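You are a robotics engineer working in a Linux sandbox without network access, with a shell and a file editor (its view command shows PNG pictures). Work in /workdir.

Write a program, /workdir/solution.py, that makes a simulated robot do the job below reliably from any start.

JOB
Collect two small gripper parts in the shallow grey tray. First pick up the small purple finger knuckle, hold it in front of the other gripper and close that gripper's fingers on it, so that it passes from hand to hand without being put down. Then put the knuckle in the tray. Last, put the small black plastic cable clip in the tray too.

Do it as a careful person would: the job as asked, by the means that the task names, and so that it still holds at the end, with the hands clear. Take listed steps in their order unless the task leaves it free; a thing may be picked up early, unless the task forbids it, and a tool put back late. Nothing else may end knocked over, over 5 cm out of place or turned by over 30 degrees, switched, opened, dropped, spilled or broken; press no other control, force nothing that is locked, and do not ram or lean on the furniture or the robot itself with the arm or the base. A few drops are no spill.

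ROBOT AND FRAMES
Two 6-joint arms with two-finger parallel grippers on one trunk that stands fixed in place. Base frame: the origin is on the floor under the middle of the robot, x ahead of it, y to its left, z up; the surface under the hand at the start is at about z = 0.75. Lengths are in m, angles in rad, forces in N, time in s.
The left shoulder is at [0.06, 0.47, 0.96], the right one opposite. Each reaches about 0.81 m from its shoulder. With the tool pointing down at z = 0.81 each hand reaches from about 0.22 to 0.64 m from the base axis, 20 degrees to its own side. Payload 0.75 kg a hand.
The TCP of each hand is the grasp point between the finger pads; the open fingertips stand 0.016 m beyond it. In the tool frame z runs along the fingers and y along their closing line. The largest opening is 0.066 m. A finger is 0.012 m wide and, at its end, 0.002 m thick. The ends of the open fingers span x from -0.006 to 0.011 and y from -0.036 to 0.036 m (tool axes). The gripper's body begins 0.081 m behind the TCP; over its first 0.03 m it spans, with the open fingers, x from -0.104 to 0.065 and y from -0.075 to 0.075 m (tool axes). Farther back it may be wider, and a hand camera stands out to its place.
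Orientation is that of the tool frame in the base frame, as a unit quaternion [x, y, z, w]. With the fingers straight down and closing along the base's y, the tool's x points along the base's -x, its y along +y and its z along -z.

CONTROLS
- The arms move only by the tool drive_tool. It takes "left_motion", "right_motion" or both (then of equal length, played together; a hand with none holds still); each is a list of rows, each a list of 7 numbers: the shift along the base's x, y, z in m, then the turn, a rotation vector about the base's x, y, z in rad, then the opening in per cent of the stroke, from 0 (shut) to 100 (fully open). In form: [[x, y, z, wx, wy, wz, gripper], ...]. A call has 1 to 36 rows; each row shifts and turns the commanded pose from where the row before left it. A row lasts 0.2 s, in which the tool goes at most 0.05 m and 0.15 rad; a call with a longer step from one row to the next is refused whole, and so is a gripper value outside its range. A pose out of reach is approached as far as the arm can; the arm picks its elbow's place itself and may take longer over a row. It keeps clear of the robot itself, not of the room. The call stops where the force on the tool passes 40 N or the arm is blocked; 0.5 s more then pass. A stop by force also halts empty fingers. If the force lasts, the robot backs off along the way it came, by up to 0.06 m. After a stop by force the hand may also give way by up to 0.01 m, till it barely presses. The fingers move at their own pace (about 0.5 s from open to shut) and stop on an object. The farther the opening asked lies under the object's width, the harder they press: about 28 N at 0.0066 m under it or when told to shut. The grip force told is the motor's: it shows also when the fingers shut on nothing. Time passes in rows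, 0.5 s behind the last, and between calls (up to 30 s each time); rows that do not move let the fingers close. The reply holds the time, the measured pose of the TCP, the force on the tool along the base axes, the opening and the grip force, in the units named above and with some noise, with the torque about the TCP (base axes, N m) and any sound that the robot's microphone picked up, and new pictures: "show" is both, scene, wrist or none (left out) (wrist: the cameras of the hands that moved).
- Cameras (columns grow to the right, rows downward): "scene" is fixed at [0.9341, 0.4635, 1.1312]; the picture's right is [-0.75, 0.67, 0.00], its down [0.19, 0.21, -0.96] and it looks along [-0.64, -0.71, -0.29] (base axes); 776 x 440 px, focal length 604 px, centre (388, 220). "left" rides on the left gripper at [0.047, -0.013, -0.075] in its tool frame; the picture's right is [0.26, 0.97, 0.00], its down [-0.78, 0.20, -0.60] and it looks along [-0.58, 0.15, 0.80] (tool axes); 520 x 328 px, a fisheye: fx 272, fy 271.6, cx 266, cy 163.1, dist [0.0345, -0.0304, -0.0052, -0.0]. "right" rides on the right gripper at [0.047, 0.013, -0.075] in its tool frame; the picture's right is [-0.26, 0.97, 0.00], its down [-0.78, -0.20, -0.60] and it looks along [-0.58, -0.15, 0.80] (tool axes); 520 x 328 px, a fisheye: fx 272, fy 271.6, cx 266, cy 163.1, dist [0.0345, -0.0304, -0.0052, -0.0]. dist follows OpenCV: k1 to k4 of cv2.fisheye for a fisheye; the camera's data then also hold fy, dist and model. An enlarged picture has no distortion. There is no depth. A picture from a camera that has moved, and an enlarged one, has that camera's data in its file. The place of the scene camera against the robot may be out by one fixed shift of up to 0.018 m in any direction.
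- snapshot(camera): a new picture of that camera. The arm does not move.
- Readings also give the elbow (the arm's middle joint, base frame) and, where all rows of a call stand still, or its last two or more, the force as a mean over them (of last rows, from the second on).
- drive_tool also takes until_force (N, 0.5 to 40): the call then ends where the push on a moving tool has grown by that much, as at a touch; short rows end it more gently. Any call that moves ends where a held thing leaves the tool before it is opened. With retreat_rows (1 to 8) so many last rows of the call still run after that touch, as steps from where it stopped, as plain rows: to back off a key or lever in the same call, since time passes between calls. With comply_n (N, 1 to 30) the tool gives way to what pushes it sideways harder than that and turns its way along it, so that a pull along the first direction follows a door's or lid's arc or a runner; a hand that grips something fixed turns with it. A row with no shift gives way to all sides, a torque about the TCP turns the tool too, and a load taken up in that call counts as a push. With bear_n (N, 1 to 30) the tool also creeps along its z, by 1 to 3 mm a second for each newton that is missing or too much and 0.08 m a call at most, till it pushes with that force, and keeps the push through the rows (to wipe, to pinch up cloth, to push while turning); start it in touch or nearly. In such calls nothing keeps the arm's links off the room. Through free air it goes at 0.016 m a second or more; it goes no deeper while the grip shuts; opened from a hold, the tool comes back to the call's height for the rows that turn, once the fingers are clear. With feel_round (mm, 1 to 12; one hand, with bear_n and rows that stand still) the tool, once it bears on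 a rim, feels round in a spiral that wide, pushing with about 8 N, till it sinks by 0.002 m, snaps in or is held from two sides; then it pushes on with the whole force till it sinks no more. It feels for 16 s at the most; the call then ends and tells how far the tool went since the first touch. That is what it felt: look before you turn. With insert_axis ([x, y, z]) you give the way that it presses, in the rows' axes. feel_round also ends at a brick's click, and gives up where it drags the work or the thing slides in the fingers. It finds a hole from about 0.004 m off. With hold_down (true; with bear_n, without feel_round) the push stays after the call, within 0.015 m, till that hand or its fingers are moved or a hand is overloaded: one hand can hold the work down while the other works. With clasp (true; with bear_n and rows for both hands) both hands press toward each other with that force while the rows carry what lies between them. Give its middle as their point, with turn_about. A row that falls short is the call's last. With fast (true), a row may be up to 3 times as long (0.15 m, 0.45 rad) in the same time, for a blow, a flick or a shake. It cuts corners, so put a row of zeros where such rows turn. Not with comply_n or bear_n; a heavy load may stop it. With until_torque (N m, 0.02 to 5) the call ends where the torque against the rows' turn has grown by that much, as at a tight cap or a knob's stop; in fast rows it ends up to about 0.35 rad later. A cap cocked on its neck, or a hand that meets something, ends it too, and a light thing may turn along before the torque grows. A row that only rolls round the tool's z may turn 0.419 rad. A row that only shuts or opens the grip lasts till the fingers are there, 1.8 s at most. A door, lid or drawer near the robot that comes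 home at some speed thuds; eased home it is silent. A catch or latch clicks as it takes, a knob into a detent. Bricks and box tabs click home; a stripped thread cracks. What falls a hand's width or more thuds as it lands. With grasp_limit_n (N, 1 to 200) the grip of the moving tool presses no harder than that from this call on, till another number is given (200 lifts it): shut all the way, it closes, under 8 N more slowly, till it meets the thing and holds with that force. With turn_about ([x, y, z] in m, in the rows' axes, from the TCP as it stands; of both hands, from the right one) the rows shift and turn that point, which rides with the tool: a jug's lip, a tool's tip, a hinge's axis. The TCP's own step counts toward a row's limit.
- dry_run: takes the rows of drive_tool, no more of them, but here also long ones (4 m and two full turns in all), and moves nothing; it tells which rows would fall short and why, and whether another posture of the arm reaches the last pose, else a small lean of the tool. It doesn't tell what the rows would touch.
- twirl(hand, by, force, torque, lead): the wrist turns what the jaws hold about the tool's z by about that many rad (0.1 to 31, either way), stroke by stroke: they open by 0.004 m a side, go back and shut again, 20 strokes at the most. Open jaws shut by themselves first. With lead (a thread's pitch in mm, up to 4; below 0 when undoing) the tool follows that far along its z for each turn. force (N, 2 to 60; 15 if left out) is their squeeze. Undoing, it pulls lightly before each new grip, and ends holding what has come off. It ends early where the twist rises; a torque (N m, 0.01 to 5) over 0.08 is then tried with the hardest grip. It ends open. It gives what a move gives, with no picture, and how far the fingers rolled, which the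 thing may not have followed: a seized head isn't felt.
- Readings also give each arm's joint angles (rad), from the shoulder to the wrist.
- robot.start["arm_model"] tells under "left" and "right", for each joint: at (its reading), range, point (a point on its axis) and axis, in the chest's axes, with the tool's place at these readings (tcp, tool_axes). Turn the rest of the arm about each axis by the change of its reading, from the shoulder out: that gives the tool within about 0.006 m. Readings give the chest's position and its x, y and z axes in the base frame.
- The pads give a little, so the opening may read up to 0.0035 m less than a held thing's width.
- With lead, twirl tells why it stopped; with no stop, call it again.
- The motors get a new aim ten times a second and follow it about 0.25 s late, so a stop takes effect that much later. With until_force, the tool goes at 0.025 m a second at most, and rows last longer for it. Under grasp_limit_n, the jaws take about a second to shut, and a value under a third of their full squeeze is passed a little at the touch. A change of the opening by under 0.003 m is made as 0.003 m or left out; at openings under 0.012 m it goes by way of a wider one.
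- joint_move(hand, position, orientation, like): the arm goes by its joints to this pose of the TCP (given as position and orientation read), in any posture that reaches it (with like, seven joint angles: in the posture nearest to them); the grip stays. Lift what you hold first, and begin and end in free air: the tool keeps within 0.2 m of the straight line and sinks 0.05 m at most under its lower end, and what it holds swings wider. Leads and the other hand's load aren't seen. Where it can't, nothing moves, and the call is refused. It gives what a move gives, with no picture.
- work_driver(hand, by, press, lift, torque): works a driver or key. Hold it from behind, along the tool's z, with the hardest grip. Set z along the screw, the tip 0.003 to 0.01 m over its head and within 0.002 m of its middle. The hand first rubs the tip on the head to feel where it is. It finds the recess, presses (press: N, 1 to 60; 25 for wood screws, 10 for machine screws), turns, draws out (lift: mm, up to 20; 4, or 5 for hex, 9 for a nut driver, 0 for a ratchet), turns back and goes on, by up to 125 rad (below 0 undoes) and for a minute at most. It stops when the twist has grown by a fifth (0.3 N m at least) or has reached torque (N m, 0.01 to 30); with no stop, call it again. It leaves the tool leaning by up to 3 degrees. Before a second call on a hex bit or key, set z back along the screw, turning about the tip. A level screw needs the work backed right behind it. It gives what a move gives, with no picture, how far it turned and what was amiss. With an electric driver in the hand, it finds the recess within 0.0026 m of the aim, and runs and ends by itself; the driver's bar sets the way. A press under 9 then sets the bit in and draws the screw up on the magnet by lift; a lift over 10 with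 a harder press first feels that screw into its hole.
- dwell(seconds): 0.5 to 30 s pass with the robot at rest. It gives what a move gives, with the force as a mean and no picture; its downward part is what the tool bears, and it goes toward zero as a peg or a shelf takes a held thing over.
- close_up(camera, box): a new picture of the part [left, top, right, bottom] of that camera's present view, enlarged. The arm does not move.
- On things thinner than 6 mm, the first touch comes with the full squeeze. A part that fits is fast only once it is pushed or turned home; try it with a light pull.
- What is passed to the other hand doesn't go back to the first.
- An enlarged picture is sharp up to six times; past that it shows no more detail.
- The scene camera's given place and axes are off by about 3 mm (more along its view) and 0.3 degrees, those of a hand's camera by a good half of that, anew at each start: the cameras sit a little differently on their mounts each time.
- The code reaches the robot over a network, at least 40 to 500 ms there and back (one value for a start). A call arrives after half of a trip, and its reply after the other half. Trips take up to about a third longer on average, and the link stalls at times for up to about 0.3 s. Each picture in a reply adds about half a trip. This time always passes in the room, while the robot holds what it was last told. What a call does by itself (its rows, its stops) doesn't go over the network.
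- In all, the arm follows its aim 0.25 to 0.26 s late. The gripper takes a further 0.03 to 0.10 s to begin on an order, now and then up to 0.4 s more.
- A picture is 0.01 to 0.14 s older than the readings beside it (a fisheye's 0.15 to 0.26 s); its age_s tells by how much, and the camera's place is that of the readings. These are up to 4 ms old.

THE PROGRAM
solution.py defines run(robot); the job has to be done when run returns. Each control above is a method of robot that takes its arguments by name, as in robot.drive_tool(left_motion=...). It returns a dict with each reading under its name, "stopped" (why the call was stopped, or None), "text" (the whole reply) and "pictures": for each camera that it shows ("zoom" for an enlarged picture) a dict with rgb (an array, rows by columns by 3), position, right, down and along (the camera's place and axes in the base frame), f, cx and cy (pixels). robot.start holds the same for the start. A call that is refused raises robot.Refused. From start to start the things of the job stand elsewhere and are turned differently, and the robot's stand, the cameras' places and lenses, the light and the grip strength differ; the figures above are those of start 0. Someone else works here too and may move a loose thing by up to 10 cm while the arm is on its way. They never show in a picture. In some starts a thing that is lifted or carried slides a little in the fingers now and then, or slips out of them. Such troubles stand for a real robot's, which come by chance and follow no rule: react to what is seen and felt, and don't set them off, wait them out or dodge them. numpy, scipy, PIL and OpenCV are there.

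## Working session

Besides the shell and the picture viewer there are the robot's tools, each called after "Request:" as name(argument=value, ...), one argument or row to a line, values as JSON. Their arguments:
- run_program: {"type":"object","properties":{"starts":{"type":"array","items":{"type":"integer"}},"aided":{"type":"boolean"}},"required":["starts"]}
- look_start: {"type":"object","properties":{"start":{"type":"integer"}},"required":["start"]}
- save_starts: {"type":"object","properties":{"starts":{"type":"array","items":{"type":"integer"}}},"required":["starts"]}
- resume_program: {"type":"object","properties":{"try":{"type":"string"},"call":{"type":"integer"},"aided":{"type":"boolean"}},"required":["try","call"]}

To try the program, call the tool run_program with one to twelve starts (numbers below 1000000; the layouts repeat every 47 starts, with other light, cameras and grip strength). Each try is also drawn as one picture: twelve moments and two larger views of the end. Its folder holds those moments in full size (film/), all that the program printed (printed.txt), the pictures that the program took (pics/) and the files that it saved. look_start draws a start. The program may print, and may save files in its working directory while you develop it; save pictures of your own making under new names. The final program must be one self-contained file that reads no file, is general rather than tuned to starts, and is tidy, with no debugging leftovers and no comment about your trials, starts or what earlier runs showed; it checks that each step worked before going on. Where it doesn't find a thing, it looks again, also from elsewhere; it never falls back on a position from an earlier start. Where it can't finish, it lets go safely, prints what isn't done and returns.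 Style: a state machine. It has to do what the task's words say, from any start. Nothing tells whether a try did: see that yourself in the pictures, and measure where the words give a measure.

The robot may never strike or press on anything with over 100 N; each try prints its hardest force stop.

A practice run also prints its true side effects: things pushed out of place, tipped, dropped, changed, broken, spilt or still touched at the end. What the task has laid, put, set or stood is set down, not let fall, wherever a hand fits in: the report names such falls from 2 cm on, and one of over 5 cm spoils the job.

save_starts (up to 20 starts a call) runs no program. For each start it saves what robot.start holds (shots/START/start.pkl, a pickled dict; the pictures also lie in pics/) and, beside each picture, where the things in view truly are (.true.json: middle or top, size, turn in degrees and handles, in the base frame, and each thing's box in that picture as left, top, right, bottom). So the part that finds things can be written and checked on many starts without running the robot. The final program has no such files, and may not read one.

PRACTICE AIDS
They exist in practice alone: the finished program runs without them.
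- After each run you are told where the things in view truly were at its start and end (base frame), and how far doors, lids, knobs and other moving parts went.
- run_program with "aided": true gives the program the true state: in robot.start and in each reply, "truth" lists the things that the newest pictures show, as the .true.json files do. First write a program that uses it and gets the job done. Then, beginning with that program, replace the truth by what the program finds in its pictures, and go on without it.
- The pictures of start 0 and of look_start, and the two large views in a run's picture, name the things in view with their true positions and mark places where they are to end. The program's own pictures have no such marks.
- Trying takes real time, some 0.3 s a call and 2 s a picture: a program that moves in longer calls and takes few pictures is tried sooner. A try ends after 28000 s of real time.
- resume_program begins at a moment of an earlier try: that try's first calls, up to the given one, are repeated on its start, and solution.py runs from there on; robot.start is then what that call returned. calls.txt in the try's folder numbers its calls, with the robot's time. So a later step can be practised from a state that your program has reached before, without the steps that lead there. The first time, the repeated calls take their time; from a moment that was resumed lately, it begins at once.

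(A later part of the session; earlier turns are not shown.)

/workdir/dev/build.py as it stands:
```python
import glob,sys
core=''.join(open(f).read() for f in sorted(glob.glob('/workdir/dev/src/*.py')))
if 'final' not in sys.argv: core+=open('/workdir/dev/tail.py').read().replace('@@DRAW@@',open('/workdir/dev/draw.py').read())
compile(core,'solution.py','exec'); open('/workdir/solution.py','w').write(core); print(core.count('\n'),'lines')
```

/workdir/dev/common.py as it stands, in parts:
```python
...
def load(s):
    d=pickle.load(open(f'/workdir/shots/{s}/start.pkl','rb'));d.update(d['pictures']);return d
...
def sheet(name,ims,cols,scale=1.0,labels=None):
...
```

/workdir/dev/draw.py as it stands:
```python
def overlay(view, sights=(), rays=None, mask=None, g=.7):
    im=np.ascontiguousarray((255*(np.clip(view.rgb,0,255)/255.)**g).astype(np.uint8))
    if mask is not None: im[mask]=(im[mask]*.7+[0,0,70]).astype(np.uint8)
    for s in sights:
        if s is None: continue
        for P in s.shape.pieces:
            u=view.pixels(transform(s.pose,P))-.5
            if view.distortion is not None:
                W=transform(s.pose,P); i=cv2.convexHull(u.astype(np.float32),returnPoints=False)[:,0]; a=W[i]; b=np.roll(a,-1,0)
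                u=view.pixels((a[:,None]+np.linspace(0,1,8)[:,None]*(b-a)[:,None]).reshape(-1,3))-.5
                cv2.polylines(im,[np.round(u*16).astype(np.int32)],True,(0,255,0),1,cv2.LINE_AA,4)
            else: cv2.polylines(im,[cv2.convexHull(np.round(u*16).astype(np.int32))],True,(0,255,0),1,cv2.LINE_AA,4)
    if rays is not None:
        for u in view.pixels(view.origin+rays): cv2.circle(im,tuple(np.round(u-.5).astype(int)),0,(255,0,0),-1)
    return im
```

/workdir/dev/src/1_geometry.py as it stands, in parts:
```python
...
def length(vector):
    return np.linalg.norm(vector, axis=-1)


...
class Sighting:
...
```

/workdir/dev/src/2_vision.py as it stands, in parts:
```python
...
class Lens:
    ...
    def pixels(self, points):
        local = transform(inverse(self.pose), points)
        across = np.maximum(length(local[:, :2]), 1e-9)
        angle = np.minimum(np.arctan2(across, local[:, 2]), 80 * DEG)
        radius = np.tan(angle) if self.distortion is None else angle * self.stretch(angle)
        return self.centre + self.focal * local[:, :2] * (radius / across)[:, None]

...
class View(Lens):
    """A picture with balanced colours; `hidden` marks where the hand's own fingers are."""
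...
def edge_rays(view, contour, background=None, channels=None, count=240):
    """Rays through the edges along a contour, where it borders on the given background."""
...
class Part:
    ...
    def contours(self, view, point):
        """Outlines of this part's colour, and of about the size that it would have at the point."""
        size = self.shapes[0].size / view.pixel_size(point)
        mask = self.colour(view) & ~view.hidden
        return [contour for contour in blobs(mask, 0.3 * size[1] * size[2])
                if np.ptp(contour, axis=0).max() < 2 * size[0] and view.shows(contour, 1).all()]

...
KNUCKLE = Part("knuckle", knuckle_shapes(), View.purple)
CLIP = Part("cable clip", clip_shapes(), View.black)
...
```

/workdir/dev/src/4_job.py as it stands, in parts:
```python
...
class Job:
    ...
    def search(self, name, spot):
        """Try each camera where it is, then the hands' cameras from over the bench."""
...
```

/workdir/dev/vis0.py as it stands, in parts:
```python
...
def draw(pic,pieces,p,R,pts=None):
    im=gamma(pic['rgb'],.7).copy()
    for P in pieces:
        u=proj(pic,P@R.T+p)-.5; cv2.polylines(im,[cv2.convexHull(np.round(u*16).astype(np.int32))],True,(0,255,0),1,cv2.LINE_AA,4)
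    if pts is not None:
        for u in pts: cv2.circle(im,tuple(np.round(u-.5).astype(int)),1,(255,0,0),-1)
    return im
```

Request:
run_program(
  starts=[11,66,90,89,51,77,65,73],
)

```text
start 11: the program ran to its end; ended at 966 s after 782 calls; force stops 0; side effects: none; picture: runs/009_start11/film.png
truly, at the start (base frame, m): small purple finger knuckle middle [0.457, 0.144, 0.756], turned -14.0 degrees; parts tray middle [0.654, -0.097, 0.76], turned -153.0 degrees; black cable clip middle [0.318, -0.195, 0.755], turned -50.0 degrees; large stepper motor shaft middle [0.346, -0.283, 0.809], turned to 0.0 degrees (shut 0.0, open 360.0); large stepper motor middle [0.345, -0.279, 0.775], turned 110.0 degrees; yellow motor strap middle [0.398, -0.288, 0.752], turned 63.0 degrees; brown prototype board middle [0.4, -0.212, 0.752], turned 59.0 degrees; boom signal wire middle [0.585, -0.483, 0.98]; boom servo wire middle [0.597, -0.488, 0.966]; boom video cable middle [0.631, -0.494, 0.98]; camera head middle [0.693, -0.414, 1.034], turned to 0.0 degrees (shut 0.0, open 40.0); camera head lead middle [0.676, -0.462, 1.01]; boom forearm middle [0.567, -0.558, 1.056], turned to 0.0 degrees (shut 0.0, open 25.0); lens focus ring middle [0.722, -0.377, 1.041], turned to 0.0 degrees (shut 0.0, open 120.0); boom turntable middle [0.607, -0.499, 0.852], turned to -0.0 degrees (shut 0.0, open 20.0); boom upper link middle [0.562, -0.589, 0.987], turned to -0.0 degrees (shut 0.0, open 20.0)
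truly, at the end (base frame, m): small purple finger knuckle middle [0.641, -0.105, 0.76], turned -136.0 degrees; parts tray middle [0.656, -0.093, 0.76], turned -153.0 degrees; black cable clip middle [0.626, -0.122, 0.766], turned -146.0 degrees; large stepper motor shaft middle [0.346, -0.283, 0.809], turned to 0.0 degrees (shut 0.0, open 360.0); large stepper motor middle [0.345, -0.279, 0.775], turned 110.0 degrees; yellow motor strap middle [0.398, -0.288, 0.752], turned 63.0 degrees; brown prototype board middle [0.4, -0.212, 0.752], turned 59.0 degrees; boom signal wire middle [0.585, -0.483, 0.98]; boom servo wire middle [0.597, -0.488, 0.966]; boom forearm middle [0.567, -0.558, 1.056], turned to 0.0 degrees (shut 0.0, open 25.0); boom upper link middle [0.562, -0.589, 0.987], turned to -0.0 degrees (shut 0.0, open 20.0); boom video cable middle [0.631, -0.494, 0.98]; press lever middle [0.666, 0.38, 1.031], turned to -0.0 degrees (shut 0.0, open 125.0); boom turntable middle [0.607, -0.499, 0.852], turned to -0.0 degrees (shut 0.0, open 20.0); camera head middle [0.693, -0.414, 1.034], turned to 0.0 degrees (shut 0.0, open 40.0); short grey cable middle [0.605, -0.561, 0.812]
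truly, parts that move: large stepper motor shaft turns from 0 (shut) to 360 (open) degrees: 0 at the start, 0 to 0 on the way, 0 at the end; camera head turns from 0 (shut) to 40 (open) degrees: 0 at the start, 0 to 0 on the way, 0 at the end; boom forearm turns from 0 (shut) to 25 (open) degrees: 0 at the start, 0 to 0 on the way, 0 at the end; lens focus ring turns from 0 (shut) to 120 (open) degrees: 0 at the start, 0 to 0 on the way, 0 at the end; boom turntable turns from 0 (shut) to 20 (open) degrees: -0 at the start, -0 to -0 on the way, -0 at the end; boom upper link turns from 0 (shut) to 20 (open) degrees: -0 at the start, -0 to -0 on the way, -0 at the end; press lever turns from 0 (shut) to 125 (open) degrees: -0 at the start, -0 to -0 on the way, -0 at the end; press ram slides from 0 (shut) to 34 (open) mm: 0 at the start, 0 to 0 on the way, 0 at the end
place_clip: the cable clip is not seen in the tray
pick_clip: the cable clip is nowhere to be seen
pick_clip: the cable clip is nowhere to be seen
pick_clip: the cable clip is nowhere to be seen
pick_clip: the cable clip is nowhere to be seen
pick_clip: the cable clip is nowhere to be seen
pick_clip: the cable clip is nowhere to be seen
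pick_clip: the cable clip is nowhere to be seen
Not done: putting the cable clip in the tray

start 66: the program ran to its end; ended at 221 s after 116 calls; force stops 0; side effects: none; picture: runs/009_start66/film.png
truly, at the start (base frame, m): small purple finger knuckle middle [0.555, 0.078, 0.756], turned -169.0 degrees; parts tray middle [0.621, -0.04, 0.76], turned -3.0 degrees; black cable clip middle [0.356, -0.029, 0.755], turned 133.0 degrees; large stepper motor shaft middle [0.346, -0.183, 0.809], turned to 0.0 degrees (shut 0.0, open 360.0); large stepper motor middle [0.345, -0.179, 0.775], turned 110.0 degrees; brown prototype board middle [0.4, -0.112, 0.752], turned 59.0 degrees; yellow motor strap middle [0.398, -0.188, 0.752], turned 63.0 degrees; boom signal wire middle [0.585, -0.383, 0.98]; boom servo wire middle [0.597, -0.388, 0.966]; boom video cable middle [0.631, -0.394, 0.98]; boom forearm middle [0.567, -0.458, 1.056], turned to 0.0 degrees (shut 0.0, open 25.0); camera head middle [0.693, -0.314, 1.034], turned to 0.0 degrees (shut 0.0, open 40.0); boom turntable middle [0.607, -0.399, 0.852], turned to -0.0 degrees (shut 0.0, open 20.0); camera head lead middle [0.676, -0.362, 1.01]; boom upper link middle [0.562, -0.489, 0.987], turned to -0.0 degrees (shut 0.0, open 20.0); lens focus ring middle [0.722, -0.277, 1.041], turned to 0.0 degrees (shut 0.0, open 120.0)
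truly, at the end (base frame, m): small purple finger knuckle middle [0.61, -0.036, 0.76], turned 34.0 degrees; parts tray middle [0.621, -0.04, 0.76], turned -3.0 degrees; black cable clip middle [0.579, -0.039, 0.759], turned -1.0 degrees; large stepper motor middle [0.345, -0.179, 0.775], turned 110.0 degrees; boom signal wire middle [0.585, -0.383, 0.98]; yellow motor strap middle [0.398, -0.188, 0.752], turned 63.0 degrees; boom forearm middle [0.567, -0.458, 1.056], turned to 0.0 degrees (shut 0.0, open 25.0); boom servo wire middle [0.597, -0.388, 0.966]; boom upper link middle [0.562, -0.489, 0.987], turned to -0.0 degrees (shut 0.0, open 20.0); boom video cable middle [0.631, -0.394, 0.98]; brown prototype board middle [0.4, -0.112, 0.752], turned 59.0 degrees; boom turntable middle [0.607, -0.399, 0.852], turned to -0.0 degrees (shut 0.0, open 20.0); camera head lead middle [0.676, -0.362, 1.01]; press lever middle [0.666, 0.48, 1.031], turned to -0.0 degrees (shut 0.0, open 125.0); camera head middle [0.693, -0.314, 1.034], turned to 0.0 degrees (shut 0.0, open 40.0); grey motor cable middle [0.619, -0.496, 0.816]
truly, parts that move: large stepper motor shaft turns from 0 (shut) to 360 (open) degrees: 0 at the start, 0 to 0 on the way, 0 at the end; boom forearm turns from 0 (shut) to 25 (open) degrees: 0 at the start, 0 to 0 on the way, 0 at the end; camera head turns from 0 (shut) to 40 (open) degrees: 0 at the start, 0 to 0 on the way, 0 at the end; boom turntable turns from 0 (shut) to 20 (open) degrees: -0 at the start, -0 to -0 on the way, -0 at the end; boom upper link turns from 0 (shut) to 20 (open) degrees: -0 at the start, -0 to -0 on the way, -0 at the end; lens focus ring turns from 0 (shut) to 120 (open) degrees: 0 at the start, 0 to 0 on the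 way, 0 at the end; press lever turns from 0 (shut) to 125 (open) degrees: -0 at the start, -0 to -0 on the way, -0 at the end; parts scale tare button slides from 0 (shut) to 2 (open) mm: -0 at the start, -0 to -0 on the way, -0 at the end
Done: the knuckle has passed from hand to hand, and it and the clip lie in the tray.

start 90: the program ran to its end; ended at 149 s after 95 calls; force stops 0; side effects: none; picture: runs/009_start90/film.png
truly, at the start (base frame, m): small purple finger knuckle middle [0.47, -0.024, 0.756], turned 44.0 degrees; parts tray middle [0.636, -0.183, 0.76], turned -161.0 degrees; black cable clip middle [0.475, 0.029, 0.755], turned 100.0 degrees; large stepper motor shaft middle [0.346, -0.183, 0.809], turned to 0.0 degrees (shut 0.0, open 360.0); large stepper motor middle [0.345, -0.179, 0.775], turned 110.0 degrees; yellow motor strap middle [0.398, -0.187, 0.752], turned 63.0 degrees; brown prototype board middle [0.4, -0.111, 0.752], turned 59.0 degrees; boom signal wire middle [0.585, -0.383, 0.98]; boom servo wire middle [0.597, -0.388, 0.966]; boom forearm middle [0.567, -0.458, 1.056], turned to 0.0 degrees (shut 0.0, open 25.0); boom video cable middle [0.631, -0.394, 0.98]; boom upper link middle [0.562, -0.489, 0.987], turned to -0.0 degrees (shut 0.0, open 20.0); camera head middle [0.693, -0.314, 1.034], turned to 0.0 degrees (shut 0.0, open 40.0); camera head lead middle [0.676, -0.362, 1.01]; lens focus ring middle [0.722, -0.277, 1.041], turned to 0.0 degrees (shut 0.0, open 120.0); boom turntable middle [0.607, -0.399, 0.852], turned to -0.0 degrees (shut 0.0, open 20.0)
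truly, at the end (base frame, m): small purple finger knuckle middle [0.67, -0.169, 0.76], turned 38.0 degrees; parts tray middle [0.636, -0.182, 0.76], turned -161.0 degrees; black cable clip middle [0.607, -0.194, 0.759], turned 30.0 degrees; large stepper motor shaft middle [0.346, -0.183, 0.809], turned to 0.0 degrees (shut 0.0, open 360.0); large stepper motor middle [0.345, -0.179, 0.775], turned 110.0 degrees; boom signal wire middle [0.585, -0.383, 0.98]; yellow motor strap middle [0.398, -0.187, 0.752], turned 63.0 degrees; boom servo wire middle [0.597, -0.388, 0.966]; boom forearm middle [0.567, -0.458, 1.056], turned to 0.0 degrees (shut 0.0, open 25.0); boom upper link middle [0.562, -0.489, 0.987], turned to -0.0 degrees (shut 0.0, open 20.0); boom video cable middle [0.631, -0.394, 0.98]; brown prototype board middle [0.4, -0.111, 0.752], turned 59.0 degrees; boom turntable middle [0.607, -0.399, 0.852], turned to -0.0 degrees (shut 0.0, open 20.0); camera head lead middle [0.676, -0.362, 1.01]; short grey cable middle [0.605, -0.46, 0.812]; camera head middle [0.693, -0.314, 1.034], turned to 0.0 degrees (shut 0.0, open 40.0)
truly, parts that move: large stepper motor shaft turns from 0 (shut) to 360 (open) degrees: 0 at the start, 0 to 0 on the way, 0 at the end; boom forearm turns from 0 (shut) to 25 (open) degrees: 0 at the start, 0 to 0 on the way, 0 at the end; boom upper link turns from 0 (shut) to 20 (open) degrees: -0 at the start, -0 to -0 on the way, -0 at the end; camera head turns from 0 (shut) to 40 (open) degrees: 0 at the start, 0 to 0 on the way, 0 at the end; lens focus ring turns from 0 (shut) to 120 (open) degrees: 0 at the start, 0 to 0 on the way, 0 at the end; boom turntable turns from 0 (shut) to 20 (open) degrees: -0 at the start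, -0 to -0 on the way, -0 at the end
Done: the knuckle has passed from hand to hand, and it and the clip lie in the tray.

start 89: the program ran to its end; ended at 169 s after 98 calls; force stops 0; side effects: none; picture: runs/009_start89/film.png
truly, at the start (base frame, m): small purple finger knuckle middle [0.384, -0.099, 0.756], turned 174.0 degrees; parts tray middle [0.558, -0.004, 0.76], turned -1.0 degrees; black cable clip middle [0.339, -0.112, 0.755], turned -137.0 degrees; large stepper motor shaft middle [0.346, -0.283, 0.809], turned to 0.0 degrees (shut 0.0, open 360.0); large stepper motor middle [0.345, -0.279, 0.775], turned 110.0 degrees; boom signal wire middle [0.585, -0.483, 0.98]; yellow motor strap middle [0.398, -0.288, 0.752], turned 63.0 degrees; brown prototype board middle [0.4, -0.212, 0.752], turned 59.0 degrees; boom servo wire middle [0.597, -0.488, 0.966]; boom forearm middle [0.567, -0.558, 1.056], turned to 0.0 degrees (shut 0.0, open 25.0); boom video cable middle [0.631, -0.494, 0.98]; camera head middle [0.693, -0.414, 1.034], turned to 0.0 degrees (shut 0.0, open 40.0); camera head lead middle [0.676, -0.462, 1.01]; lens focus ring middle [0.722, -0.377, 1.041], turned to 0.0 degrees (shut 0.0, open 120.0); boom upper link middle [0.562, -0.589, 0.987], turned to -0.0 degrees (shut 0.0, open 20.0); boom turntable middle [0.607, -0.499, 0.852], turned to -0.0 degrees (shut 0.0, open 20.0)
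truly, at the end (base frame, m): small purple finger knuckle middle [0.542, -0.015, 0.76], turned -47.0 degrees; parts tray middle [0.558, -0.004, 0.76], turned -1.0 degrees; black cable clip middle [0.599, 0.005, 0.759], turned -141.0 degrees; large stepper motor shaft middle [0.346, -0.283, 0.809], turned to 0.0 degrees (shut 0.0, open 360.0); large stepper motor middle [0.345, -0.279, 0.775], turned 110.0 degrees; yellow motor strap middle [0.398, -0.288, 0.752], turned 63.0 degrees; brown prototype board middle [0.4, -0.212, 0.752], turned 59.0 degrees; boom forearm middle [0.567, -0.558, 1.056], turned to 0.0 degrees (shut 0.0, open 25.0); boom upper link middle [0.562, -0.589, 0.987], turned to -0.0 degrees (shut 0.0, open 20.0); boom turntable middle [0.607, -0.499, 0.852], turned to -0.0 degrees (shut 0.0, open 20.0); camera head middle [0.693, -0.414, 1.034], turned to 0.0 degrees (shut 0.0, open 40.0); lens focus ring middle [0.722, -0.377, 1.041], turned to 0.0 degrees (shut 0.0, open 120.0)
truly, parts that move: large stepper motor shaft turns from 0 (shut) to 360 (open) degrees: 0 at the start, 0 to 0 on the way, 0 at the end; boom forearm turns from 0 (shut) to 25 (open) degrees: 0 at the start, 0 to 0 on the way, 0 at the end; camera head turns from 0 (shut) to 40 (open) degrees: 0 at the start, 0 to 0 on the way, 0 at the end; lens focus ring turns from 0 (shut) to 120 (open) degrees: 0 at the start, 0 to 0 on the way, 0 at the end; boom upper link turns from 0 (shut) to 20 (open) degrees: -0 at the start, -0 to -0 on the way, -0 at the end; boom turntable turns from 0 (shut) to 20 (open) degrees: -0 at the start, -0 to -0 on the way, -0 at the end; press ram slides from 0 (shut) to 34 (open) mm: 0 at the start, 0 to 0 on the way, 0 at the end; press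 lever turns from 0 (shut) to 125 (open) degrees: -0 at the start, -0 to -0 on the way, -0 at the end
Done: the knuckle has passed from hand to hand, and it and the clip lie in the tray.

start 51: the program ran to its end; ended at 136 s after 92 calls; force stops 0; side effects: none; picture: runs/009_start51/film.png
truly, at the start (base frame, m): small purple finger knuckle middle [0.412, -0.055, 0.756], turned 43.0 degrees; parts tray middle [0.586, -0.235, 0.76], turned 135.0 degrees; black cable clip middle [0.334, -0.128, 0.755], turned 171.0 degrees; large stepper motor shaft middle [0.346, -0.233, 0.809], turned to 0.0 degrees (shut 0.0, open 360.0); large stepper motor middle [0.345, -0.229, 0.775], turned 110.0 degrees; boom signal wire middle [0.585, -0.433, 0.98]; boom servo wire middle [0.597, -0.438, 0.966]; boom forearm middle [0.567, -0.508, 1.056], turned to 0.0 degrees (shut 0.0, open 25.0); yellow motor strap middle [0.398, -0.238, 0.752], turned 63.0 degrees; boom upper link middle [0.562, -0.539, 0.987], turned to -0.0 degrees (shut 0.0, open 20.0); boom video cable middle [0.631, -0.444, 0.98]; brown prototype board middle [0.4, -0.162, 0.752], turned 59.0 degrees; boom turntable middle [0.607, -0.449, 0.852], turned to -0.0 degrees (shut 0.0, open 20.0); camera head lead middle [0.676, -0.412, 1.01]; camera head middle [0.693, -0.364, 1.034], turned to 0.0 degrees (shut 0.0, open 40.0); lens focus ring middle [0.722, -0.327, 1.041], turned to 0.0 degrees (shut 0.0, open 120.0)
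truly, at the end (base frame, m): small purple finger knuckle middle [0.615, -0.251, 0.76], turned 22.0 degrees; parts tray middle [0.587, -0.235, 0.76], turned 135.0 degrees; black cable clip middle [0.573, -0.219, 0.759], turned -154.0 degrees; large stepper motor shaft middle [0.346, -0.233, 0.809], turned to 0.0 degrees (shut 0.0, open 360.0); large stepper motor middle [0.345, -0.229, 0.775], turned 110.0 degrees; yellow motor strap middle [0.398, -0.238, 0.752], turned 63.0 degrees; boom signal wire middle [0.585, -0.433, 0.98]; brown prototype board middle [0.4, -0.162, 0.752], turned 59.0 degrees; boom servo wire middle [0.597, -0.438, 0.966]; boom forearm middle [0.567, -0.508, 1.056], turned to 0.0 degrees (shut 0.0, open 25.0); boom upper link middle [0.562, -0.539, 0.987], turned to -0.0 degrees (shut 0.0, open 20.0); boom video cable middle [0.631, -0.444, 0.98]; boom turntable middle [0.607, -0.449, 0.852], turned to -0.0 degrees (shut 0.0, open 20.0); press lever middle [0.666, 0.43, 1.031], turned to -0.0 degrees (shut 0.0, open 125.0); camera head lead middle [0.676, -0.412, 1.01]; camera head middle [0.693, -0.364, 1.034], turned to 0.0 degrees (shut 0.0, open 40.0)
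truly, parts that move: large stepper motor shaft turns from 0 (shut) to 360 (open) degrees: 0 at the start, 0 to 0 on the way, 0 at the end; boom forearm turns from 0 (shut) to 25 (open) degrees: 0 at the start, 0 to 0 on the way, 0 at the end; boom upper link turns from 0 (shut) to 20 (open) degrees: -0 at the start, -0 to -0 on the way, -0 at the end; boom turntable turns from 0 (shut) to 20 (open) degrees: -0 at the start, -0 to -0 on the way, -0 at the end; camera head turns from 0 (shut) to 40 (open) degrees: 0 at the start, 0 to 0 on the way, 0 at the end; lens focus ring turns from 0 (shut) to 120 (open) degrees: 0 at the start, 0 to 0 on the way, 0 at the end; press lever turns from 0 (shut) to 125 (open) degrees: -0 at the start, -0 to -0 on the way, -0 at the end; press ram slides from 0 (shut) to 34 (open) mm: 0 at the start, 0 to 0 on the way, 0 at the end
Done: the knuckle has passed from hand to hand, and it and the clip lie in the tray.

start 77: the program ran to its end; ended at 131 s after 93 calls; force stops 0; side effects: none; picture: runs/009_start77/film.png
truly, at the start (base frame, m): small purple finger knuckle middle [0.297, 0.048, 0.756], turned -1.0 degrees; parts tray middle [0.603, -0.129, 0.76], turned 32.0 degrees; black cable clip middle [0.376, 0.0, 0.755], turned 6.0 degrees; large stepper motor shaft middle [0.346, -0.233, 0.809], turned to 0.0 degrees (shut 0.0, open 360.0); large stepper motor middle [0.345, -0.229, 0.775], turned 110.0 degrees; brown prototype board middle [0.4, -0.162, 0.752], turned 59.0 degrees; yellow motor strap middle [0.398, -0.238, 0.752], turned 63.0 degrees; boom servo wire middle [0.597, -0.438, 0.966]; boom video cable middle [0.631, -0.444, 0.98]; camera head middle [0.693, -0.364, 1.034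], turned to 0.0 degrees (shut 0.0, open 40.0); boom turntable middle [0.607, -0.449, 0.852], turned to -0.0 degrees (shut 0.0, open 20.0); boom forearm middle [0.567, -0.508, 1.056], turned to 0.0 degrees (shut 0.0, open 25.0); camera head lead middle [0.676, -0.412, 1.01]; lens focus ring middle [0.722, -0.327, 1.041], turned to 0.0 degrees (shut 0.0, open 120.0); boom upper link middle [0.562, -0.539, 0.987], turned to -0.0 degrees (shut 0.0, open 20.0); press lever middle [0.666, 0.43, 1.031], turned to -0.0 degrees (shut 0.0, open 125.0)
truly, at the end (base frame, m): small purple finger knuckle middle [0.62, -0.113, 0.76], turned -134.0 degrees; parts tray middle [0.604, -0.129, 0.76], turned 32.0 degrees; black cable clip middle [0.569, -0.148, 0.759], turned 33.0 degrees; large stepper motor shaft middle [0.346, -0.233, 0.809], turned to 0.0 degrees (shut 0.0, open 360.0); large stepper motor middle [0.345, -0.229, 0.775], turned 110.0 degrees; yellow motor strap middle [0.398, -0.238, 0.752], turned 63.0 degrees; brown prototype board middle [0.4, -0.162, 0.752], turned 59.0 degrees; boom servo wire middle [0.597, -0.438, 0.966]; boom forearm middle [0.567, -0.508, 1.056], turned to 0.0 degrees (shut 0.0, open 25.0); boom upper link middle [0.562, -0.539, 0.987], turned to -0.0 degrees (shut 0.0, open 20.0); boom video cable middle [0.631, -0.444, 0.98]; boom turntable middle [0.607, -0.449, 0.852], turned to -0.0 degrees (shut 0.0, open 20.0); press lever middle [0.666, 0.43, 1.031], turned to -0.0 degrees (shut 0.0, open 125.0); camera head lead middle [0.676, -0.412, 1.01]; camera head middle [0.693, -0.364, 1.034], turned to 0.0 degrees (shut 0.0, open 40.0); lens focus ring middle [0.722, -0.327, 1.041], turned to 0.0 degrees (shut 0.0, open 120.0)
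truly, parts that move: large stepper motor shaft turns from 0 (shut) to 360 (open) degrees: 0 at the start, 0 to 0 on the way, 0 at the end; camera head turns from 0 (shut) to 40 (open) degrees: 0 at the start, 0 to 0 on the way, 0 at the end; boom turntable turns from 0 (shut) to 20 (open) degrees: -0 at the start, -0 to -0 on the way, -0 at the end; boom forearm turns from 0 (shut) to 25 (open) degrees: 0 at the start, 0 to 0 on the way, 0 at the end; lens focus ring turns from 0 (shut) to 120 (open) degrees: 0 at the start, 0 to 0 on the way, 0 at the end; boom upper link turns from 0 (shut) to 20 (open) degrees: -0 at the start, -0 to -0 on the way, -0 at the end; press lever turns from 0 (shut) to 125 (open) degrees: -0 at the start, -0 to -0 on the way, -0 at the end; press ram slides from 0 (shut) to 34 (open) mm: 0 at the start, 0 to 0 on the way, 0 at the end
Done: the knuckle has passed from hand to hand, and it and the clip lie in the tray.

start 65: the program ran to its end; ended at 152 s after 97 calls; force stops 0; side effects: none; picture: runs/009_start65/film.png
truly, at the start (base frame, m): small purple finger knuckle middle [0.331, 0.114, 0.756], turned 0.0 degrees; parts tray middle [0.505, -0.165, 0.76], turned -165.0 degrees; black cable clip middle [0.248, -0.001, 0.755], turned -43.0 degrees; large stepper motor shaft middle [0.296, -0.233, 0.809], turned to 0.0 degrees (shut 0.0, open 360.0); large stepper motor middle [0.295, -0.229, 0.775], turned 110.0 degrees; brown prototype board middle [0.35, -0.162, 0.752], turned 59.0 degrees; yellow motor strap middle [0.348, -0.238, 0.752], turned 63.0 degrees; boom signal wire middle [0.535, -0.433, 0.98]; boom servo wire middle [0.547, -0.438, 0.966]; camera head middle [0.643, -0.364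, 1.034], turned to 0.0 degrees (shut 0.0, open 40.0); lens focus ring middle [0.672, -0.327, 1.041], turned to 0.0 degrees (shut 0.0, open 120.0); boom video cable middle [0.581, -0.444, 0.98]; boom forearm middle [0.517, -0.508, 1.056], turned to 0.0 degrees (shut 0.0, open 25.0); press lever middle [0.616, 0.43, 1.031], turned to -0.0 degrees (shut 0.0, open 125.0); boom turntable middle [0.557, -0.449, 0.852], turned to -0.0 degrees (shut 0.0, open 20.0); boom upper link middle [0.512, -0.539, 0.987], turned to -0.0 degrees (shut 0.0, open 20.0)
truly, at the end (base frame, m): small purple finger knuckle middle [0.536, -0.143, 0.76], turned -129.0 degrees; parts tray middle [0.508, -0.163, 0.76], turned -165.0 degrees; black cable clip middle [0.492, -0.166, 0.759], turned -142.0 degrees; large stepper motor shaft middle [0.296, -0.233, 0.809], turned to 0.0 degrees (shut 0.0, open 360.0); large stepper motor middle [0.295, -0.229, 0.775], turned 110.0 degrees; boom signal wire middle [0.535, -0.433, 0.98]; boom servo wire middle [0.547, -0.438, 0.966]; yellow motor strap middle [0.348, -0.238, 0.752], turned 63.0 degrees; boom forearm middle [0.517, -0.508, 1.056], turned to 0.0 degrees (shut 0.0, open 25.0); boom upper link middle [0.512, -0.539, 0.987], turned to -0.0 degrees (shut 0.0, open 20.0); boom video cable middle [0.581, -0.444, 0.98]; brown prototype board middle [0.35, -0.162, 0.752], turned 59.0 degrees; boom turntable middle [0.557, -0.449, 0.852], turned to -0.0 degrees (shut 0.0, open 20.0); press lever middle [0.616, 0.43, 1.031], turned to -0.0 degrees (shut 0.0, open 125.0); camera head middle [0.643, -0.364, 1.034], turned to 0.0 degrees (shut 0.0, open 40.0); lens focus ring middle [0.672, -0.327, 1.041], turned to 0.0 degrees (shut 0.0, open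 120.0)
truly, parts that move: large stepper motor shaft turns from 0 (shut) to 360 (open) degrees: 0 at the start, 0 to 0 on the way, 0 at the end; camera head turns from 0 (shut) to 40 (open) degrees: 0 at the start, 0 to 0 on the way, 0 at the end; lens focus ring turns from 0 (shut) to 120 (open) degrees: 0 at the start, 0 to 0 on the way, 0 at the end; boom forearm turns from 0 (shut) to 25 (open) degrees: 0 at the start, 0 to 0 on the way, 0 at the end; press lever turns from 0 (shut) to 125 (open) degrees: -0 at the start, -0 to -0 on the way, -0 at the end; boom turntable turns from 0 (shut) to 20 (open) degrees: -0 at the start, -0 to -0 on the way, -0 at the end; boom upper link turns from 0 (shut) to 20 (open) degrees: -0 at the start, -0 to -0 on the way, -0 at the end; press ram slides from 0 (shut) to 34 (open) mm: 0 at the start, 0 to 0 on the way, 0 at the end
pick_clip: the cable clip is no longer where it was
Done: the knuckle has passed from hand to hand, and it and the clip lie in the tray.

start 73: the program ran to its end; ended at 156 s after 89 calls; force stops 0; side effects: none; picture: runs/009_start73/film.png
truly, at the start (base frame, m): small purple finger knuckle middle [0.341, 0.158, 0.756], turned -12.0 degrees; parts tray middle [0.6, -0.035, 0.76], turned -132.0 degrees; black cable clip middle [0.422, -0.165, 0.755], turned 45.0 degrees; large stepper motor shaft middle [0.296, -0.183, 0.809], turned to 0.0 degrees (shut 0.0, open 360.0); large stepper motor middle [0.295, -0.179, 0.775], turned 110.0 degrees; brown prototype board middle [0.35, -0.112, 0.752], turned 59.0 degrees; yellow motor strap middle [0.348, -0.188, 0.752], turned 63.0 degrees; boom signal wire middle [0.535, -0.383, 0.98]; boom servo wire middle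 [0.547, -0.388, 0.966]; camera head middle [0.643, -0.314, 1.034], turned to 0.0 degrees (shut 0.0, open 40.0); boom video cable middle [0.581, -0.394, 0.98]; lens focus ring middle [0.672, -0.277, 1.041], turned to 0.0 degrees (shut 0.0, open 120.0); boom forearm middle [0.517, -0.458, 1.056], turned to 0.0 degrees (shut 0.0, open 25.0); boom turntable middle [0.557, -0.399, 0.852], turned to -0.0 degrees (shut 0.0, open 20.0); boom upper link middle [0.512, -0.489, 0.987], turned to -0.0 degrees (shut 0.0, open 20.0)
truly, at the end (base frame, m): small purple finger knuckle middle [0.584, -0.051, 0.76], turned -138.0 degrees; parts tray middle [0.601, -0.034, 0.76], turned -132.0 degrees; black cable clip middle [0.606, -0.024, 0.759], turned 48.0 degrees; large stepper motor shaft middle [0.296, -0.183, 0.809], turned to 0.0 degrees (shut 0.0, open 360.0); boom signal wire middle [0.535, -0.383, 0.98]; boom servo wire middle [0.547, -0.388, 0.966]; boom forearm middle [0.517, -0.458, 1.056], turned to 0.0 degrees (shut 0.0, open 25.0); boom upper link middle [0.512, -0.489, 0.987], turned to -0.0 degrees (shut 0.0, open 20.0); large stepper motor middle [0.295, -0.179, 0.775], turned 110.0 degrees; yellow motor strap middle [0.348, -0.188, 0.752], turned 63.0 degrees; boom video cable middle [0.581, -0.394, 0.98]; boom turntable middle [0.557, -0.399, 0.852], turned to -0.0 degrees (shut 0.0, open 20.0); camera head lead middle [0.626, -0.362, 1.01]; brown prototype board middle [0.35, -0.112, 0.752], turned 59.0 degrees; camera head middle [0.643, -0.314, 1.034], turned to 0.0 degrees (shut 0.0, open 40.0); press lever middle [0.616, 0.48, 1.031], turned to -0.0 degrees (shut 0.0, open 125.0)
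truly, parts that move: large stepper motor shaft turns from 0 (shut) to 360 (open) degrees: 0 at the start, 0 to 0 on the way, 0 at the end; camera head turns from 0 (shut) to 40 (open) degrees: 0 at the start, 0 to 0 on the way, 0 at the end; lens focus ring turns from 0 (shut) to 120 (open) degrees: 0 at the start, 0 to 0 on the way, 0 at the end; boom forearm turns from 0 (shut) to 25 (open) degrees: 0 at the start, 0 to 0 on the way, 0 at the end; boom turntable turns from 0 (shut) to 20 (open) degrees: -0 at the start, -0 to -0 on the way, -0 at the end; boom upper link turns from 0 (shut) to 20 (open) degrees: -0 at the start, -0 to -0 on the way, -0 at the end; press ram slides from 0 (shut) to 34 (open) mm: 0 at the start, 0 to 0 on the way, 0 at the end; press lever turns from 0 (shut) to 125 (open) degrees: -0 at the start, -0 to -0 on the way, -0 at the end
Done: the knuckle has passed from hand to hand, and it and the clip lie in the tray.
```

```bash
cd /workdir && sed -n '/STATE place_knuckle/,/STATE recover/p' runs/009_start11/log.txt | cut -c1-150 | head -70; python - <<'EOF'
import cv2
a=cv2.imread('/workdir/runs/009_start11/sheet0.jpg'); b=cv2.imread('/workdir/runs/009_start11/sheet1.jpg')
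import numpy as np
cv2.imwrite('/workdir/view/a.jpg',np.vstack([a[780:],b[:520]]))
EOF
```

```text
 76.1 STATE place_knuckle
 84.9   right move [ 617.8 -108.5  856.1] tilt 30 err [1.7 1.2 1.2] 0.3deg n 1 F [16.5 10.7  0.8]
 84.9   right travel [ 617.8 -108.5  856.1] tilt 30 err [1.7 1.2 1.2] 0.3deg n 1 F [16.5 10.7  0.8]
 84.9  DO check_hold right knuckle
 84.9   see 14 follow knuckle m0.45 [ 625.3 -103.   860.4] tilt 179 yaw -139 sh14 (0.1s)
 84.9    held [-7.8  0.4  1. ] x [ 86.7 -14.1 -47.9] 0.0025383241388598483
 84.9   see 15 recognise_tray  m0.64 [653.8 -95.7 763.7] tilt 2 yaw 24 sh99 (0.1s)
 92.6   right move [ 627.2 -109.2  788.5] tilt 30 err [3.4 2.5 5.5] 0.6deg n 3 F [ 2.2  2.5 -1.5]
 92.6   see 16 recognise_tray  m0.40 [652.2 -93.1 764.4] tilt 2 yaw 24 sh99 (0.1s)
 98.1   right move [ 625.7 -106.8  754.1] tilt 30 err [0.7 0.2 0.2] 0.2deg n 2 F [-10.1  -8.2   1.4]
 99.8   right grip 27 -> 26.8
102.4   right move [ 626.6 -106.6  794.5] tilt 30 err [-0.4  2.1 -2.9] 0.7deg n 1 F [-2.8 -3.2 -3. ]
104.0   right grip 66 -> 65.8
104.0  DO lies_in_tray knuckle
106.3   right travel [ 609.7 -120.6  856.1] tilt 30 err [1.5 2.  0.6] 0.2deg n 1 F [18.3 11.6  0.7]
106.3   see 17 recognise_tray  m0.69 [656.5 -91.7 763.8] tilt 2 yaw 24 sh99 (0.1s)
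106.3   see 18 recognise knuckle NONE (0.0s)
106.3   see 19 recognise_tray  m0.81 [662.1 -80.1 762.7] tilt 2 yaw 28 sh99 (0.1s)
106.3   see 20 recognise knuckle m0.82 [638.3 -67.  767.1] tilt 2 yaw 48 sh14 (0.2s)
106.3     True {'knuckle': array([-14.8,  23. ,  23.5])}
106.3 STATE pick_clip
106.3   see 21 recognise cable clip m0.86 [ 325.5 -182.9  748.6] tilt 1 yaw -49 sh12 (0.1s)
117.0   right move [ 340.  -199.4  826.5] tilt 0 err [ 0.  -0.4  3. ] 0.3deg n 1 F [3.9 1.9 0.4]
117.0   right travel [ 340.  -199.4  826.5] tilt 0 err [ 0.  -0.4  3. ] 0.3deg n 1 F [3.9 1.9 0.4]
117.0   see 22 recognise cable clip m0.90 [ 322.9 -199.5  751.7] tilt 3 yaw -53 sh12 (0.1s)
117.0  DO take right cable clip   
121.8   right move [ 324.9 -201.5  778.5] tilt 3 err [-0.7  0.4 -0.8] 0.3deg n 2 F [-1.9  1.2 -1.2]
121.8   see 23 follow cable clip m0.96 [ 321.9 -196.1  752.5] tilt 3 yaw -53 sh12 (0.0s)
126.7   right move [ 324.5 -199.4  749.4] tilt 3 err [-0.7  0.5  0.3] 0.4deg n 2 F [ 3.3  3.  -0.7]
126.7   see 24 follow cable clip m0.77 [ 320.4 -194.1  752.5] tilt 3 yaw -52 sh12 (0.0s)
128.9   right grip 15 -> 14.8
130.5   right grip 0 -> 11.7
130.5    held [-5.7  0.  -3. ] x [100.   -0.8   0.9] None
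133.2   right move [ 323.4 -199.2  789.8] tilt 3 err [-0.2 -0.4 -2.1] 0.5deg n 1 F [ 5.1  4.2 -3.2]
133.2 STATE place_clip
140.5   right move [ 620.2 -106.8  856.1] tilt 30 err [0.3 2.1 0.9] 0.3deg n 1 F [ 6.6  4.1 -0.6]
140.5   right travel [ 620.2 -106.8  856.1] tilt 30 err [0.3 2.1 0.9] 0.3deg n 1 F [ 6.6  4.1 -0.6]
140.5  DO check_hold right cable clip
140.5   see 25 follow cable clip m0.96 [ 626.9 -101.2  858.5] tilt 32 yaw -147 sh12 (0.0s)
140.5    held [-7.1 -0.5  2.4] x [100.   -0.5   2.8] 0.005921615151135042
140.5   see 26 recognise_tray  m0.62 [655.9 -91.6 763.9] tilt 2 yaw 23 sh99 (0.1s)
144.3   right move [ 618.8 -119.3  795.5] tilt 25 err [-2.9 -0.9 -0.9] 0.2deg n 1 F [ 3.4  1.7 -0.2]
144.3   see 27 recognise_tray  m0.56 [657.4 -92.  764. ] tilt 2 yaw 24 sh99 (0.1s)
151.4   right move [ 620.4 -119.7  760.2] tilt 25 err [2.3 1.4 3.6] 0.6deg n 3 F [7.1 6.8 3.1]
153.1   right grip 25 -> 25.5
155.7   right move [ 622.2 -119.3  803. ] tilt 25 err [ -1.9  -1.3 -11.1] 1.0deg n 1 F [-17.5 -10.7  -2.5]
157.3   right grip 66 -> 65.5
157.3  DO lies_in_tray cable clip
159.6   right travel [ 614.9 -119.3  856.1] tilt 30 err [ 2.1 -0.8 -1.5] 0.1deg n 1 F [ 6.2  3.1 -1.4]
159.6   see 28 recognise_tray  m0.69 [656.8 -91.5 763.7] tilt 2 yaw 24 sh99 (0.1s)
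159.6   see 29 recognise cable clip NONE (0.0s)
159.6   see 30 recognise cable clip NONE (0.0s)
159.6   see 31 recognise_tray  m0.81 [662.4 -80.3 762.5] tilt 2 yaw 28 sh99 (0.1s)
159.6   see 32 recognise cable clip NONE (0.3s)
159.6     False {'knuckle': array([-14.8,  23. ,  23.5])}
159.6 !! place_clip the cable clip is not seen in the tray
159.6 STATE recover
```

View /workdir/view/a.jpg

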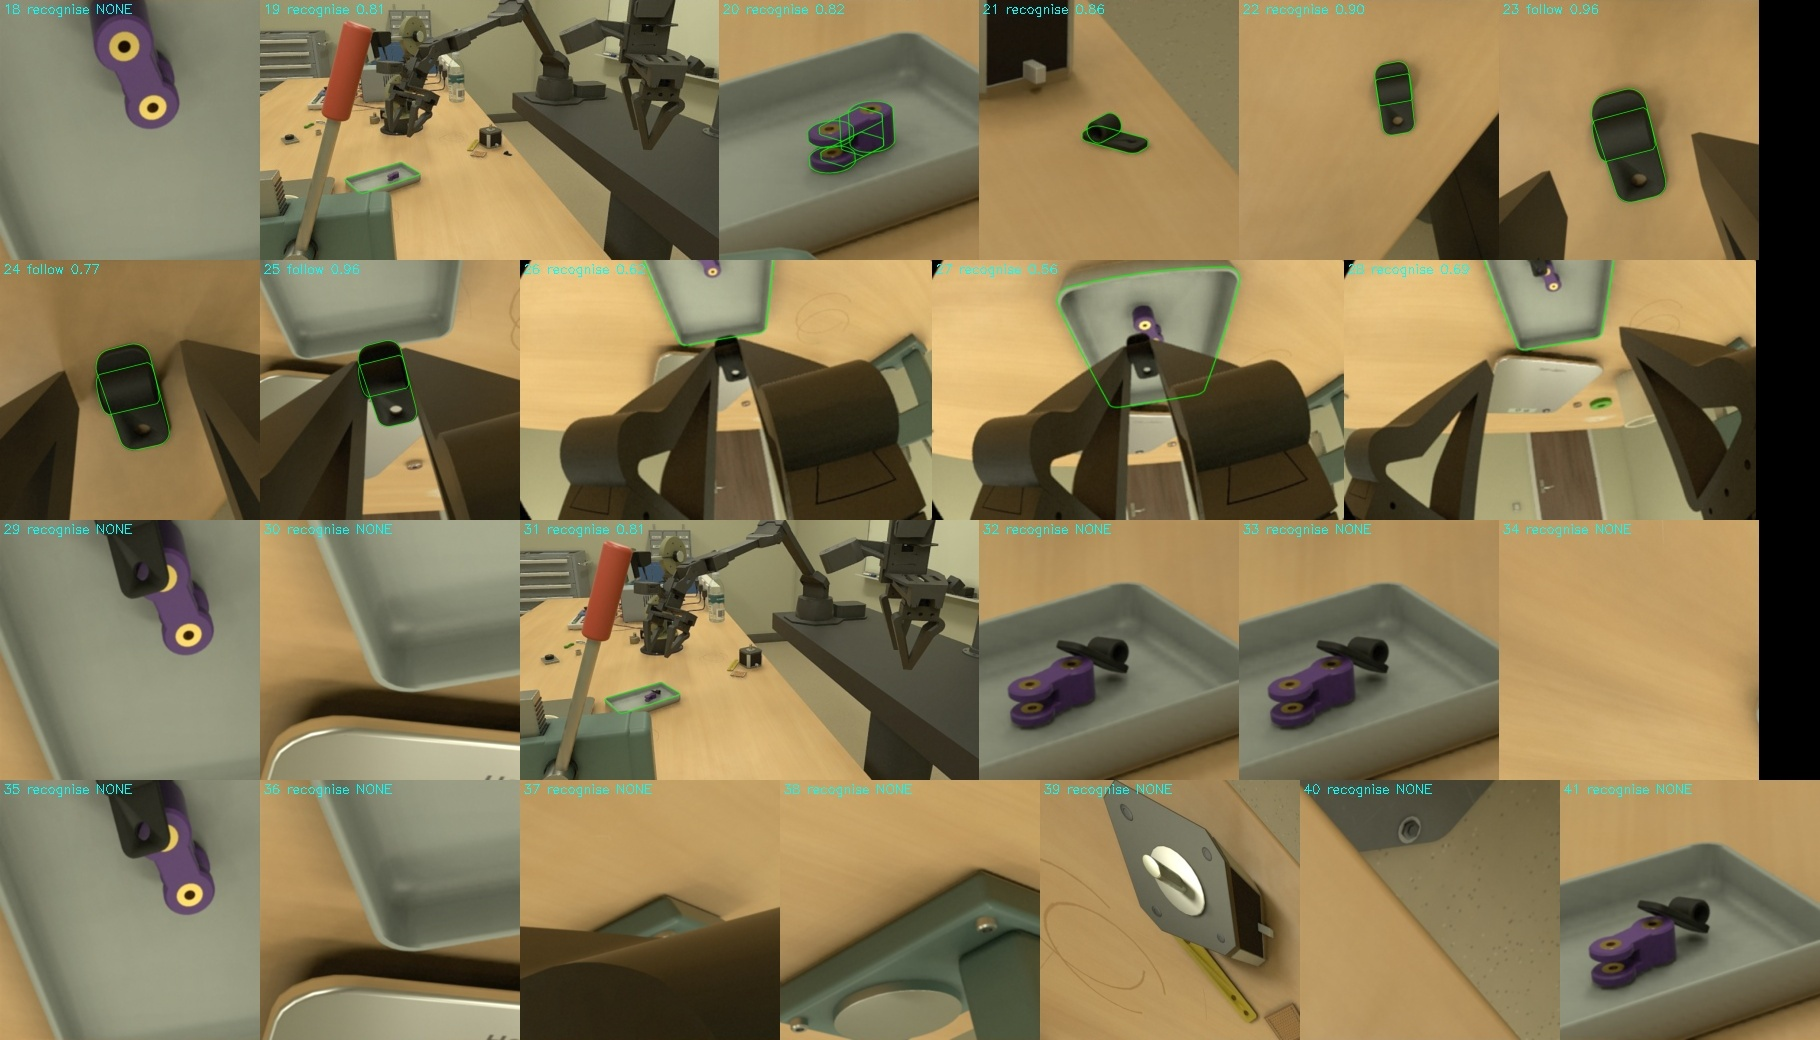

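```bash
cd /workdir/dev && cat > summ.py <<'EOF'
import sys,glob,re
for f in sorted(glob.glob(f'/workdir/runs/{sys.argv[1]}*/log.txt')):
    L=open(f).read().split('\n'); out=[]; last=''
    for i,l in enumerate(L):
        if ' see ' in l: last=l
        if 'STATE' in l: state=l.split()[-1]
        if '  held' in l:
            m=re.search(r'held (\[.*?\]) x (\[.*?\]) (\S+)',l); r=m.group(3)
            if r=='None': out.append(f'\n   {state}: '+m.group(1))
            else: out.append(' > %s %s %s'%(m.group(1),'%.1f'%(float(r)*1000),re.search(r'm0\.\d+|NONE',last).group(0)))
        if re.search(r'  (True|False) \{',l) and state!='check': out.append(' |'+re.sub(r"array|[{}()']|knuckle:|cable clip:",'',l[10:]))
        if 'SOUND' in l or 'STOP' in l or ('!!' in l and 'STATE' in L[i+1]): out.append('\n   ### '+l[:160])
    none=sum(1 for l in L if 'NONE' in l)
    print(f.split('/')[3],L[-2][:5],'s, NONE',none,re.sub(r'(?<=[\[\d.]) +',' ',''.join(out[:int(sys.argv[2]) if len(sys.argv)>2 else 30])))
EOF
python summ.py 009 14
```

```text
009_start11 965.5 s, NONE 337 
   pick_knuckle: [-6.8 -0. -3.2] > [-8.4 -0.5 -3.2] 2.1 m0.61 > [-9.9 -2.6 -2.2] 5.7 m0.68 > [-10.1 -2.6 -2.2] 0.4 m0.68
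   hand_over: [-7.9 0. 0.6] > [-7.8 0.4 1. ] 2.5 m0.45 |True knuckle: [-14.8,  23. ,  23.5]
   pick_clip: [-5.7 0. -3. ] > [-7.1 -0.5 2.4] 5.9 m0.96 |False knuckle: [-14.8,  23. ,  23.5]
   ### 159.6 !! place_clip the cable clip is not seen in the tray
   ### 266.4 !! pick_clip the cable clip is nowhere to be seen
   ### 381.9 !! pick_clip the cable clip is nowhere to be seen
   ### 495.8 !! pick_clip the cable clip is nowhere to be seen
009_start51 136.2 s, NONE 1 
   pick_knuckle: [6.4 1.5 2. ] > [ 8.1 2.3 -0.5] 5.0 m0.76 > [7.6 2.7 0.7] 2.2 m0.62
   hand_over: [-4.6 0. 1.3] > [-4.6 -0.4 0.2] 1.3 m0.59 |True knuckle: [-30.8,  -8.6,  11.7]
   pick_clip: [-3.7 0. -3.6] > [-4.8 -0.3 0.1] 4.3 m0.95 |True knuckle: [-30.8,  -8.6,  11.7], cable clip: [21.2, -1.4, 11.1]
009_start65 152.1 s, NONE 2 
   pick_knuckle: [-8.7 -0.1 -4.1] > [-8.7 0.2 -3.8] 0.6 m0.56 > [-10.1 2.4 -0.9] 6.7 m0.81 > [-10.9 2.8 -0.2] 2.1 m0.62
   hand_over: [-7.6 0. 1.2] > [-8.7 1. 2.7] 3.8 m0.67 |True knuckle: [33.1, 12.8, 11.5]
   ### 101.0 !! pick_clip the cable clip is no longer where it was
   pick_clip: [-0.9 -0. 0.2] > [-1.2 -0.3 1.4] 1.5 m0.94 |True knuckle: [33.1, 12.8, 11.5], cable clip: [-15.7,   2. ,  11.2]
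009_start66 221.1 s, NONE 8 
   pick_knuckle: [-7.8 0.1 1.2] > [-9.1 1. 2. ] 2.2 m0.84 > [-9.6 0.4 2.8] 1.2 m0.90
   hand_over: [-7.3 0. 0.4] > [-12.3 -1.6 4.9] 8.4 m0.49 |True knuckle: [-13.4,   3.2,  11. ]
   pick_clip: [ 3.4 -0. -3.8] > [ 3.3 -0. -3.9] 0.3 m0.93 |True knuckle: [-13.4,   3.2,  11. ], cable clip: [-39.7,  -2.4,  12.7]
009_start73 155.7 s, NONE 1 
   pick_knuckle: [-9.3 -0.1 -3.2] > [-9.2 -0.1 -3.3] 0.3 m0.53 > [-9.8 0.9 -1.6] 3.0 m0.49 > [-9.9 0.5 -2.2] 1.6 m0.53
   hand_over: [-9.2 -0.1 -0.3] > [-9.4 -0.2 1.4] 2.0 m0.84 |True knuckle: [-27.3,   0.4,   9.7]
   pick_clip: [ 4.8 0.1 -3.7] > [ 4.7 0.4 -1.2] 3.1 m0.85 |True knuckle: [-27.3,   0.4,   9.7], cable clip: [10.7,  3.8, 10.9]
009_start77 131.0 s, NONE 8 
   pick_knuckle: [-9.2 0. -5.8] > [-9.2 0. -5.8] 0.0 NONE > [-11.2 -0.6 -4.3] 2.6 m0.71 > [-11.4 -0.4 -4.8] 0.7 m0.68
   hand_over: [-8.9 -0.1 -0.3] > [-8.9 -0.1 -0.3] 0.0 NONE |True knuckle: [22.1,  4.4, 10.7]
   pick_clip: [ 2.5 0. -3.9] > [ 2.1 0.1 -1.8] 2.5 m0.90 |True knuckle: [22.1,  4.4, 10.7], cable clip: [-32.6,  -2.2,  15.2]
009_start89 169.2 s, NONE 2 
   pick_knuckle: [-9.5 0. -3. ] > [-10. -0.1 -2.8] 0.9 m0.80 > [-9.5 -0. -3. ] 0.6 m0.81
   hand_over: [-6.9 -0. 0.2] > [-6.9 -0. 0.2] 0.0 NONE |True knuckle: [-15.6, -11.8,  10.8]
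   pick_clip: [-3.6 -0. -2.9] > [-4.5 -0.4 -1.1] 2.6 m0.95 |True knuckle: [-15.6, -11.8,  10.8], cable clip: [38.9,  9.7, 11.8]
009_start90 148.9 s, NONE 7 
   pick_knuckle: [9. 1.4 0.9] > [ 8.9 2.3 -1.2] 4.4 m0.76 > [ 9.2 2.4 -0.7] 0.9 m0.75
   hand_over: [-7.9 0. 0.8] > [-7.9 0. 0.8] 0.0 NONE |True knuckle: [35.8,  1.9, 11.5]
   pick_clip: [ 5. -0.7 -2.6] > [ 4.2 0.4 -1. ] 3.1 m0.86 |True knuckle: [35.8,  1.9, 11.5], cable clip: [-27.7,  -4.4,  15.3]
```

```bash
cd /workdir/dev && cat > lib.py <<'EOF'
import glob,pickle,sys,re
from common import *
exec(''.join(open(f).read() for f in sorted(glob.glob('/workdir/dev/src/*.py')))); exec(open('/workdir/dev/draw.py').read())
np.set_printoptions(precision=1,suppress=True,linewidth=200)
PARTS={p.name:p for p in (KNUCKLE,CLIP)}
def getview(r):
    v=View(r[2],r[3]); v.hidden=np.unpackbits(r[4])[:v.red.size].reshape(v.red.shape)>0; return v
def sighting(part,a): return Sighting(min(part.shapes,key=lambda s:length(s.size-a[1])),a[0])
def holds(pattern):
    for f in sorted(glob.glob(f'/workdir/runs/{pattern}/log.txt')):
        L=open(f).read().split('\n'); R=pickle.load(open(f.replace('log.txt','rec.pkl'),'rb'))
        for l,n in zip(L,L[1:]):
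            if 'DO check_hold' in l and ' see ' in n: i=int(n.split()[2]); yield f.split('/')[3][9:]+':%d'%i,R[i]
def crop(im,n=250):
    k=n/im.shape[0]; im=cv2.resize(im,None,fx=k,fy=k,interpolation=cv2.INTER_AREA); o=max((im.shape[1]-n)//2,0); return im[:,o:o+n]
EOF
cat > t14.py <<'EOF'
from lib import *
ims=[];lab=[]
for name,r in holds('009*'):
    v=getview(r); part=PARTS[r[1]]; e=sighting(part,r[5][0]); cs=part.contours(v,e.middle)
    rays=np.vstack([edge_rays(v,c) for c in cs]) if cs else None
    im=overlay(v,[] if r[6] is None else [replace(e,pose=r[6])],None,v.hidden,g=.6)
    if rays is not None:
        for u in v.pixels(v.origin+rays): cv2.circle(im,tuple(np.round(u).astype(int)),2,(255,0,0),-1)
    h=im.shape[0]; w=im.shape[1]; ims.append(crop(im[h//6:-h//6],280)); lab.append(name)
sheet('t14.jpg',ims[:35],7,labels=lab)
EOF
python t14.py
```

```text
(no output)
```

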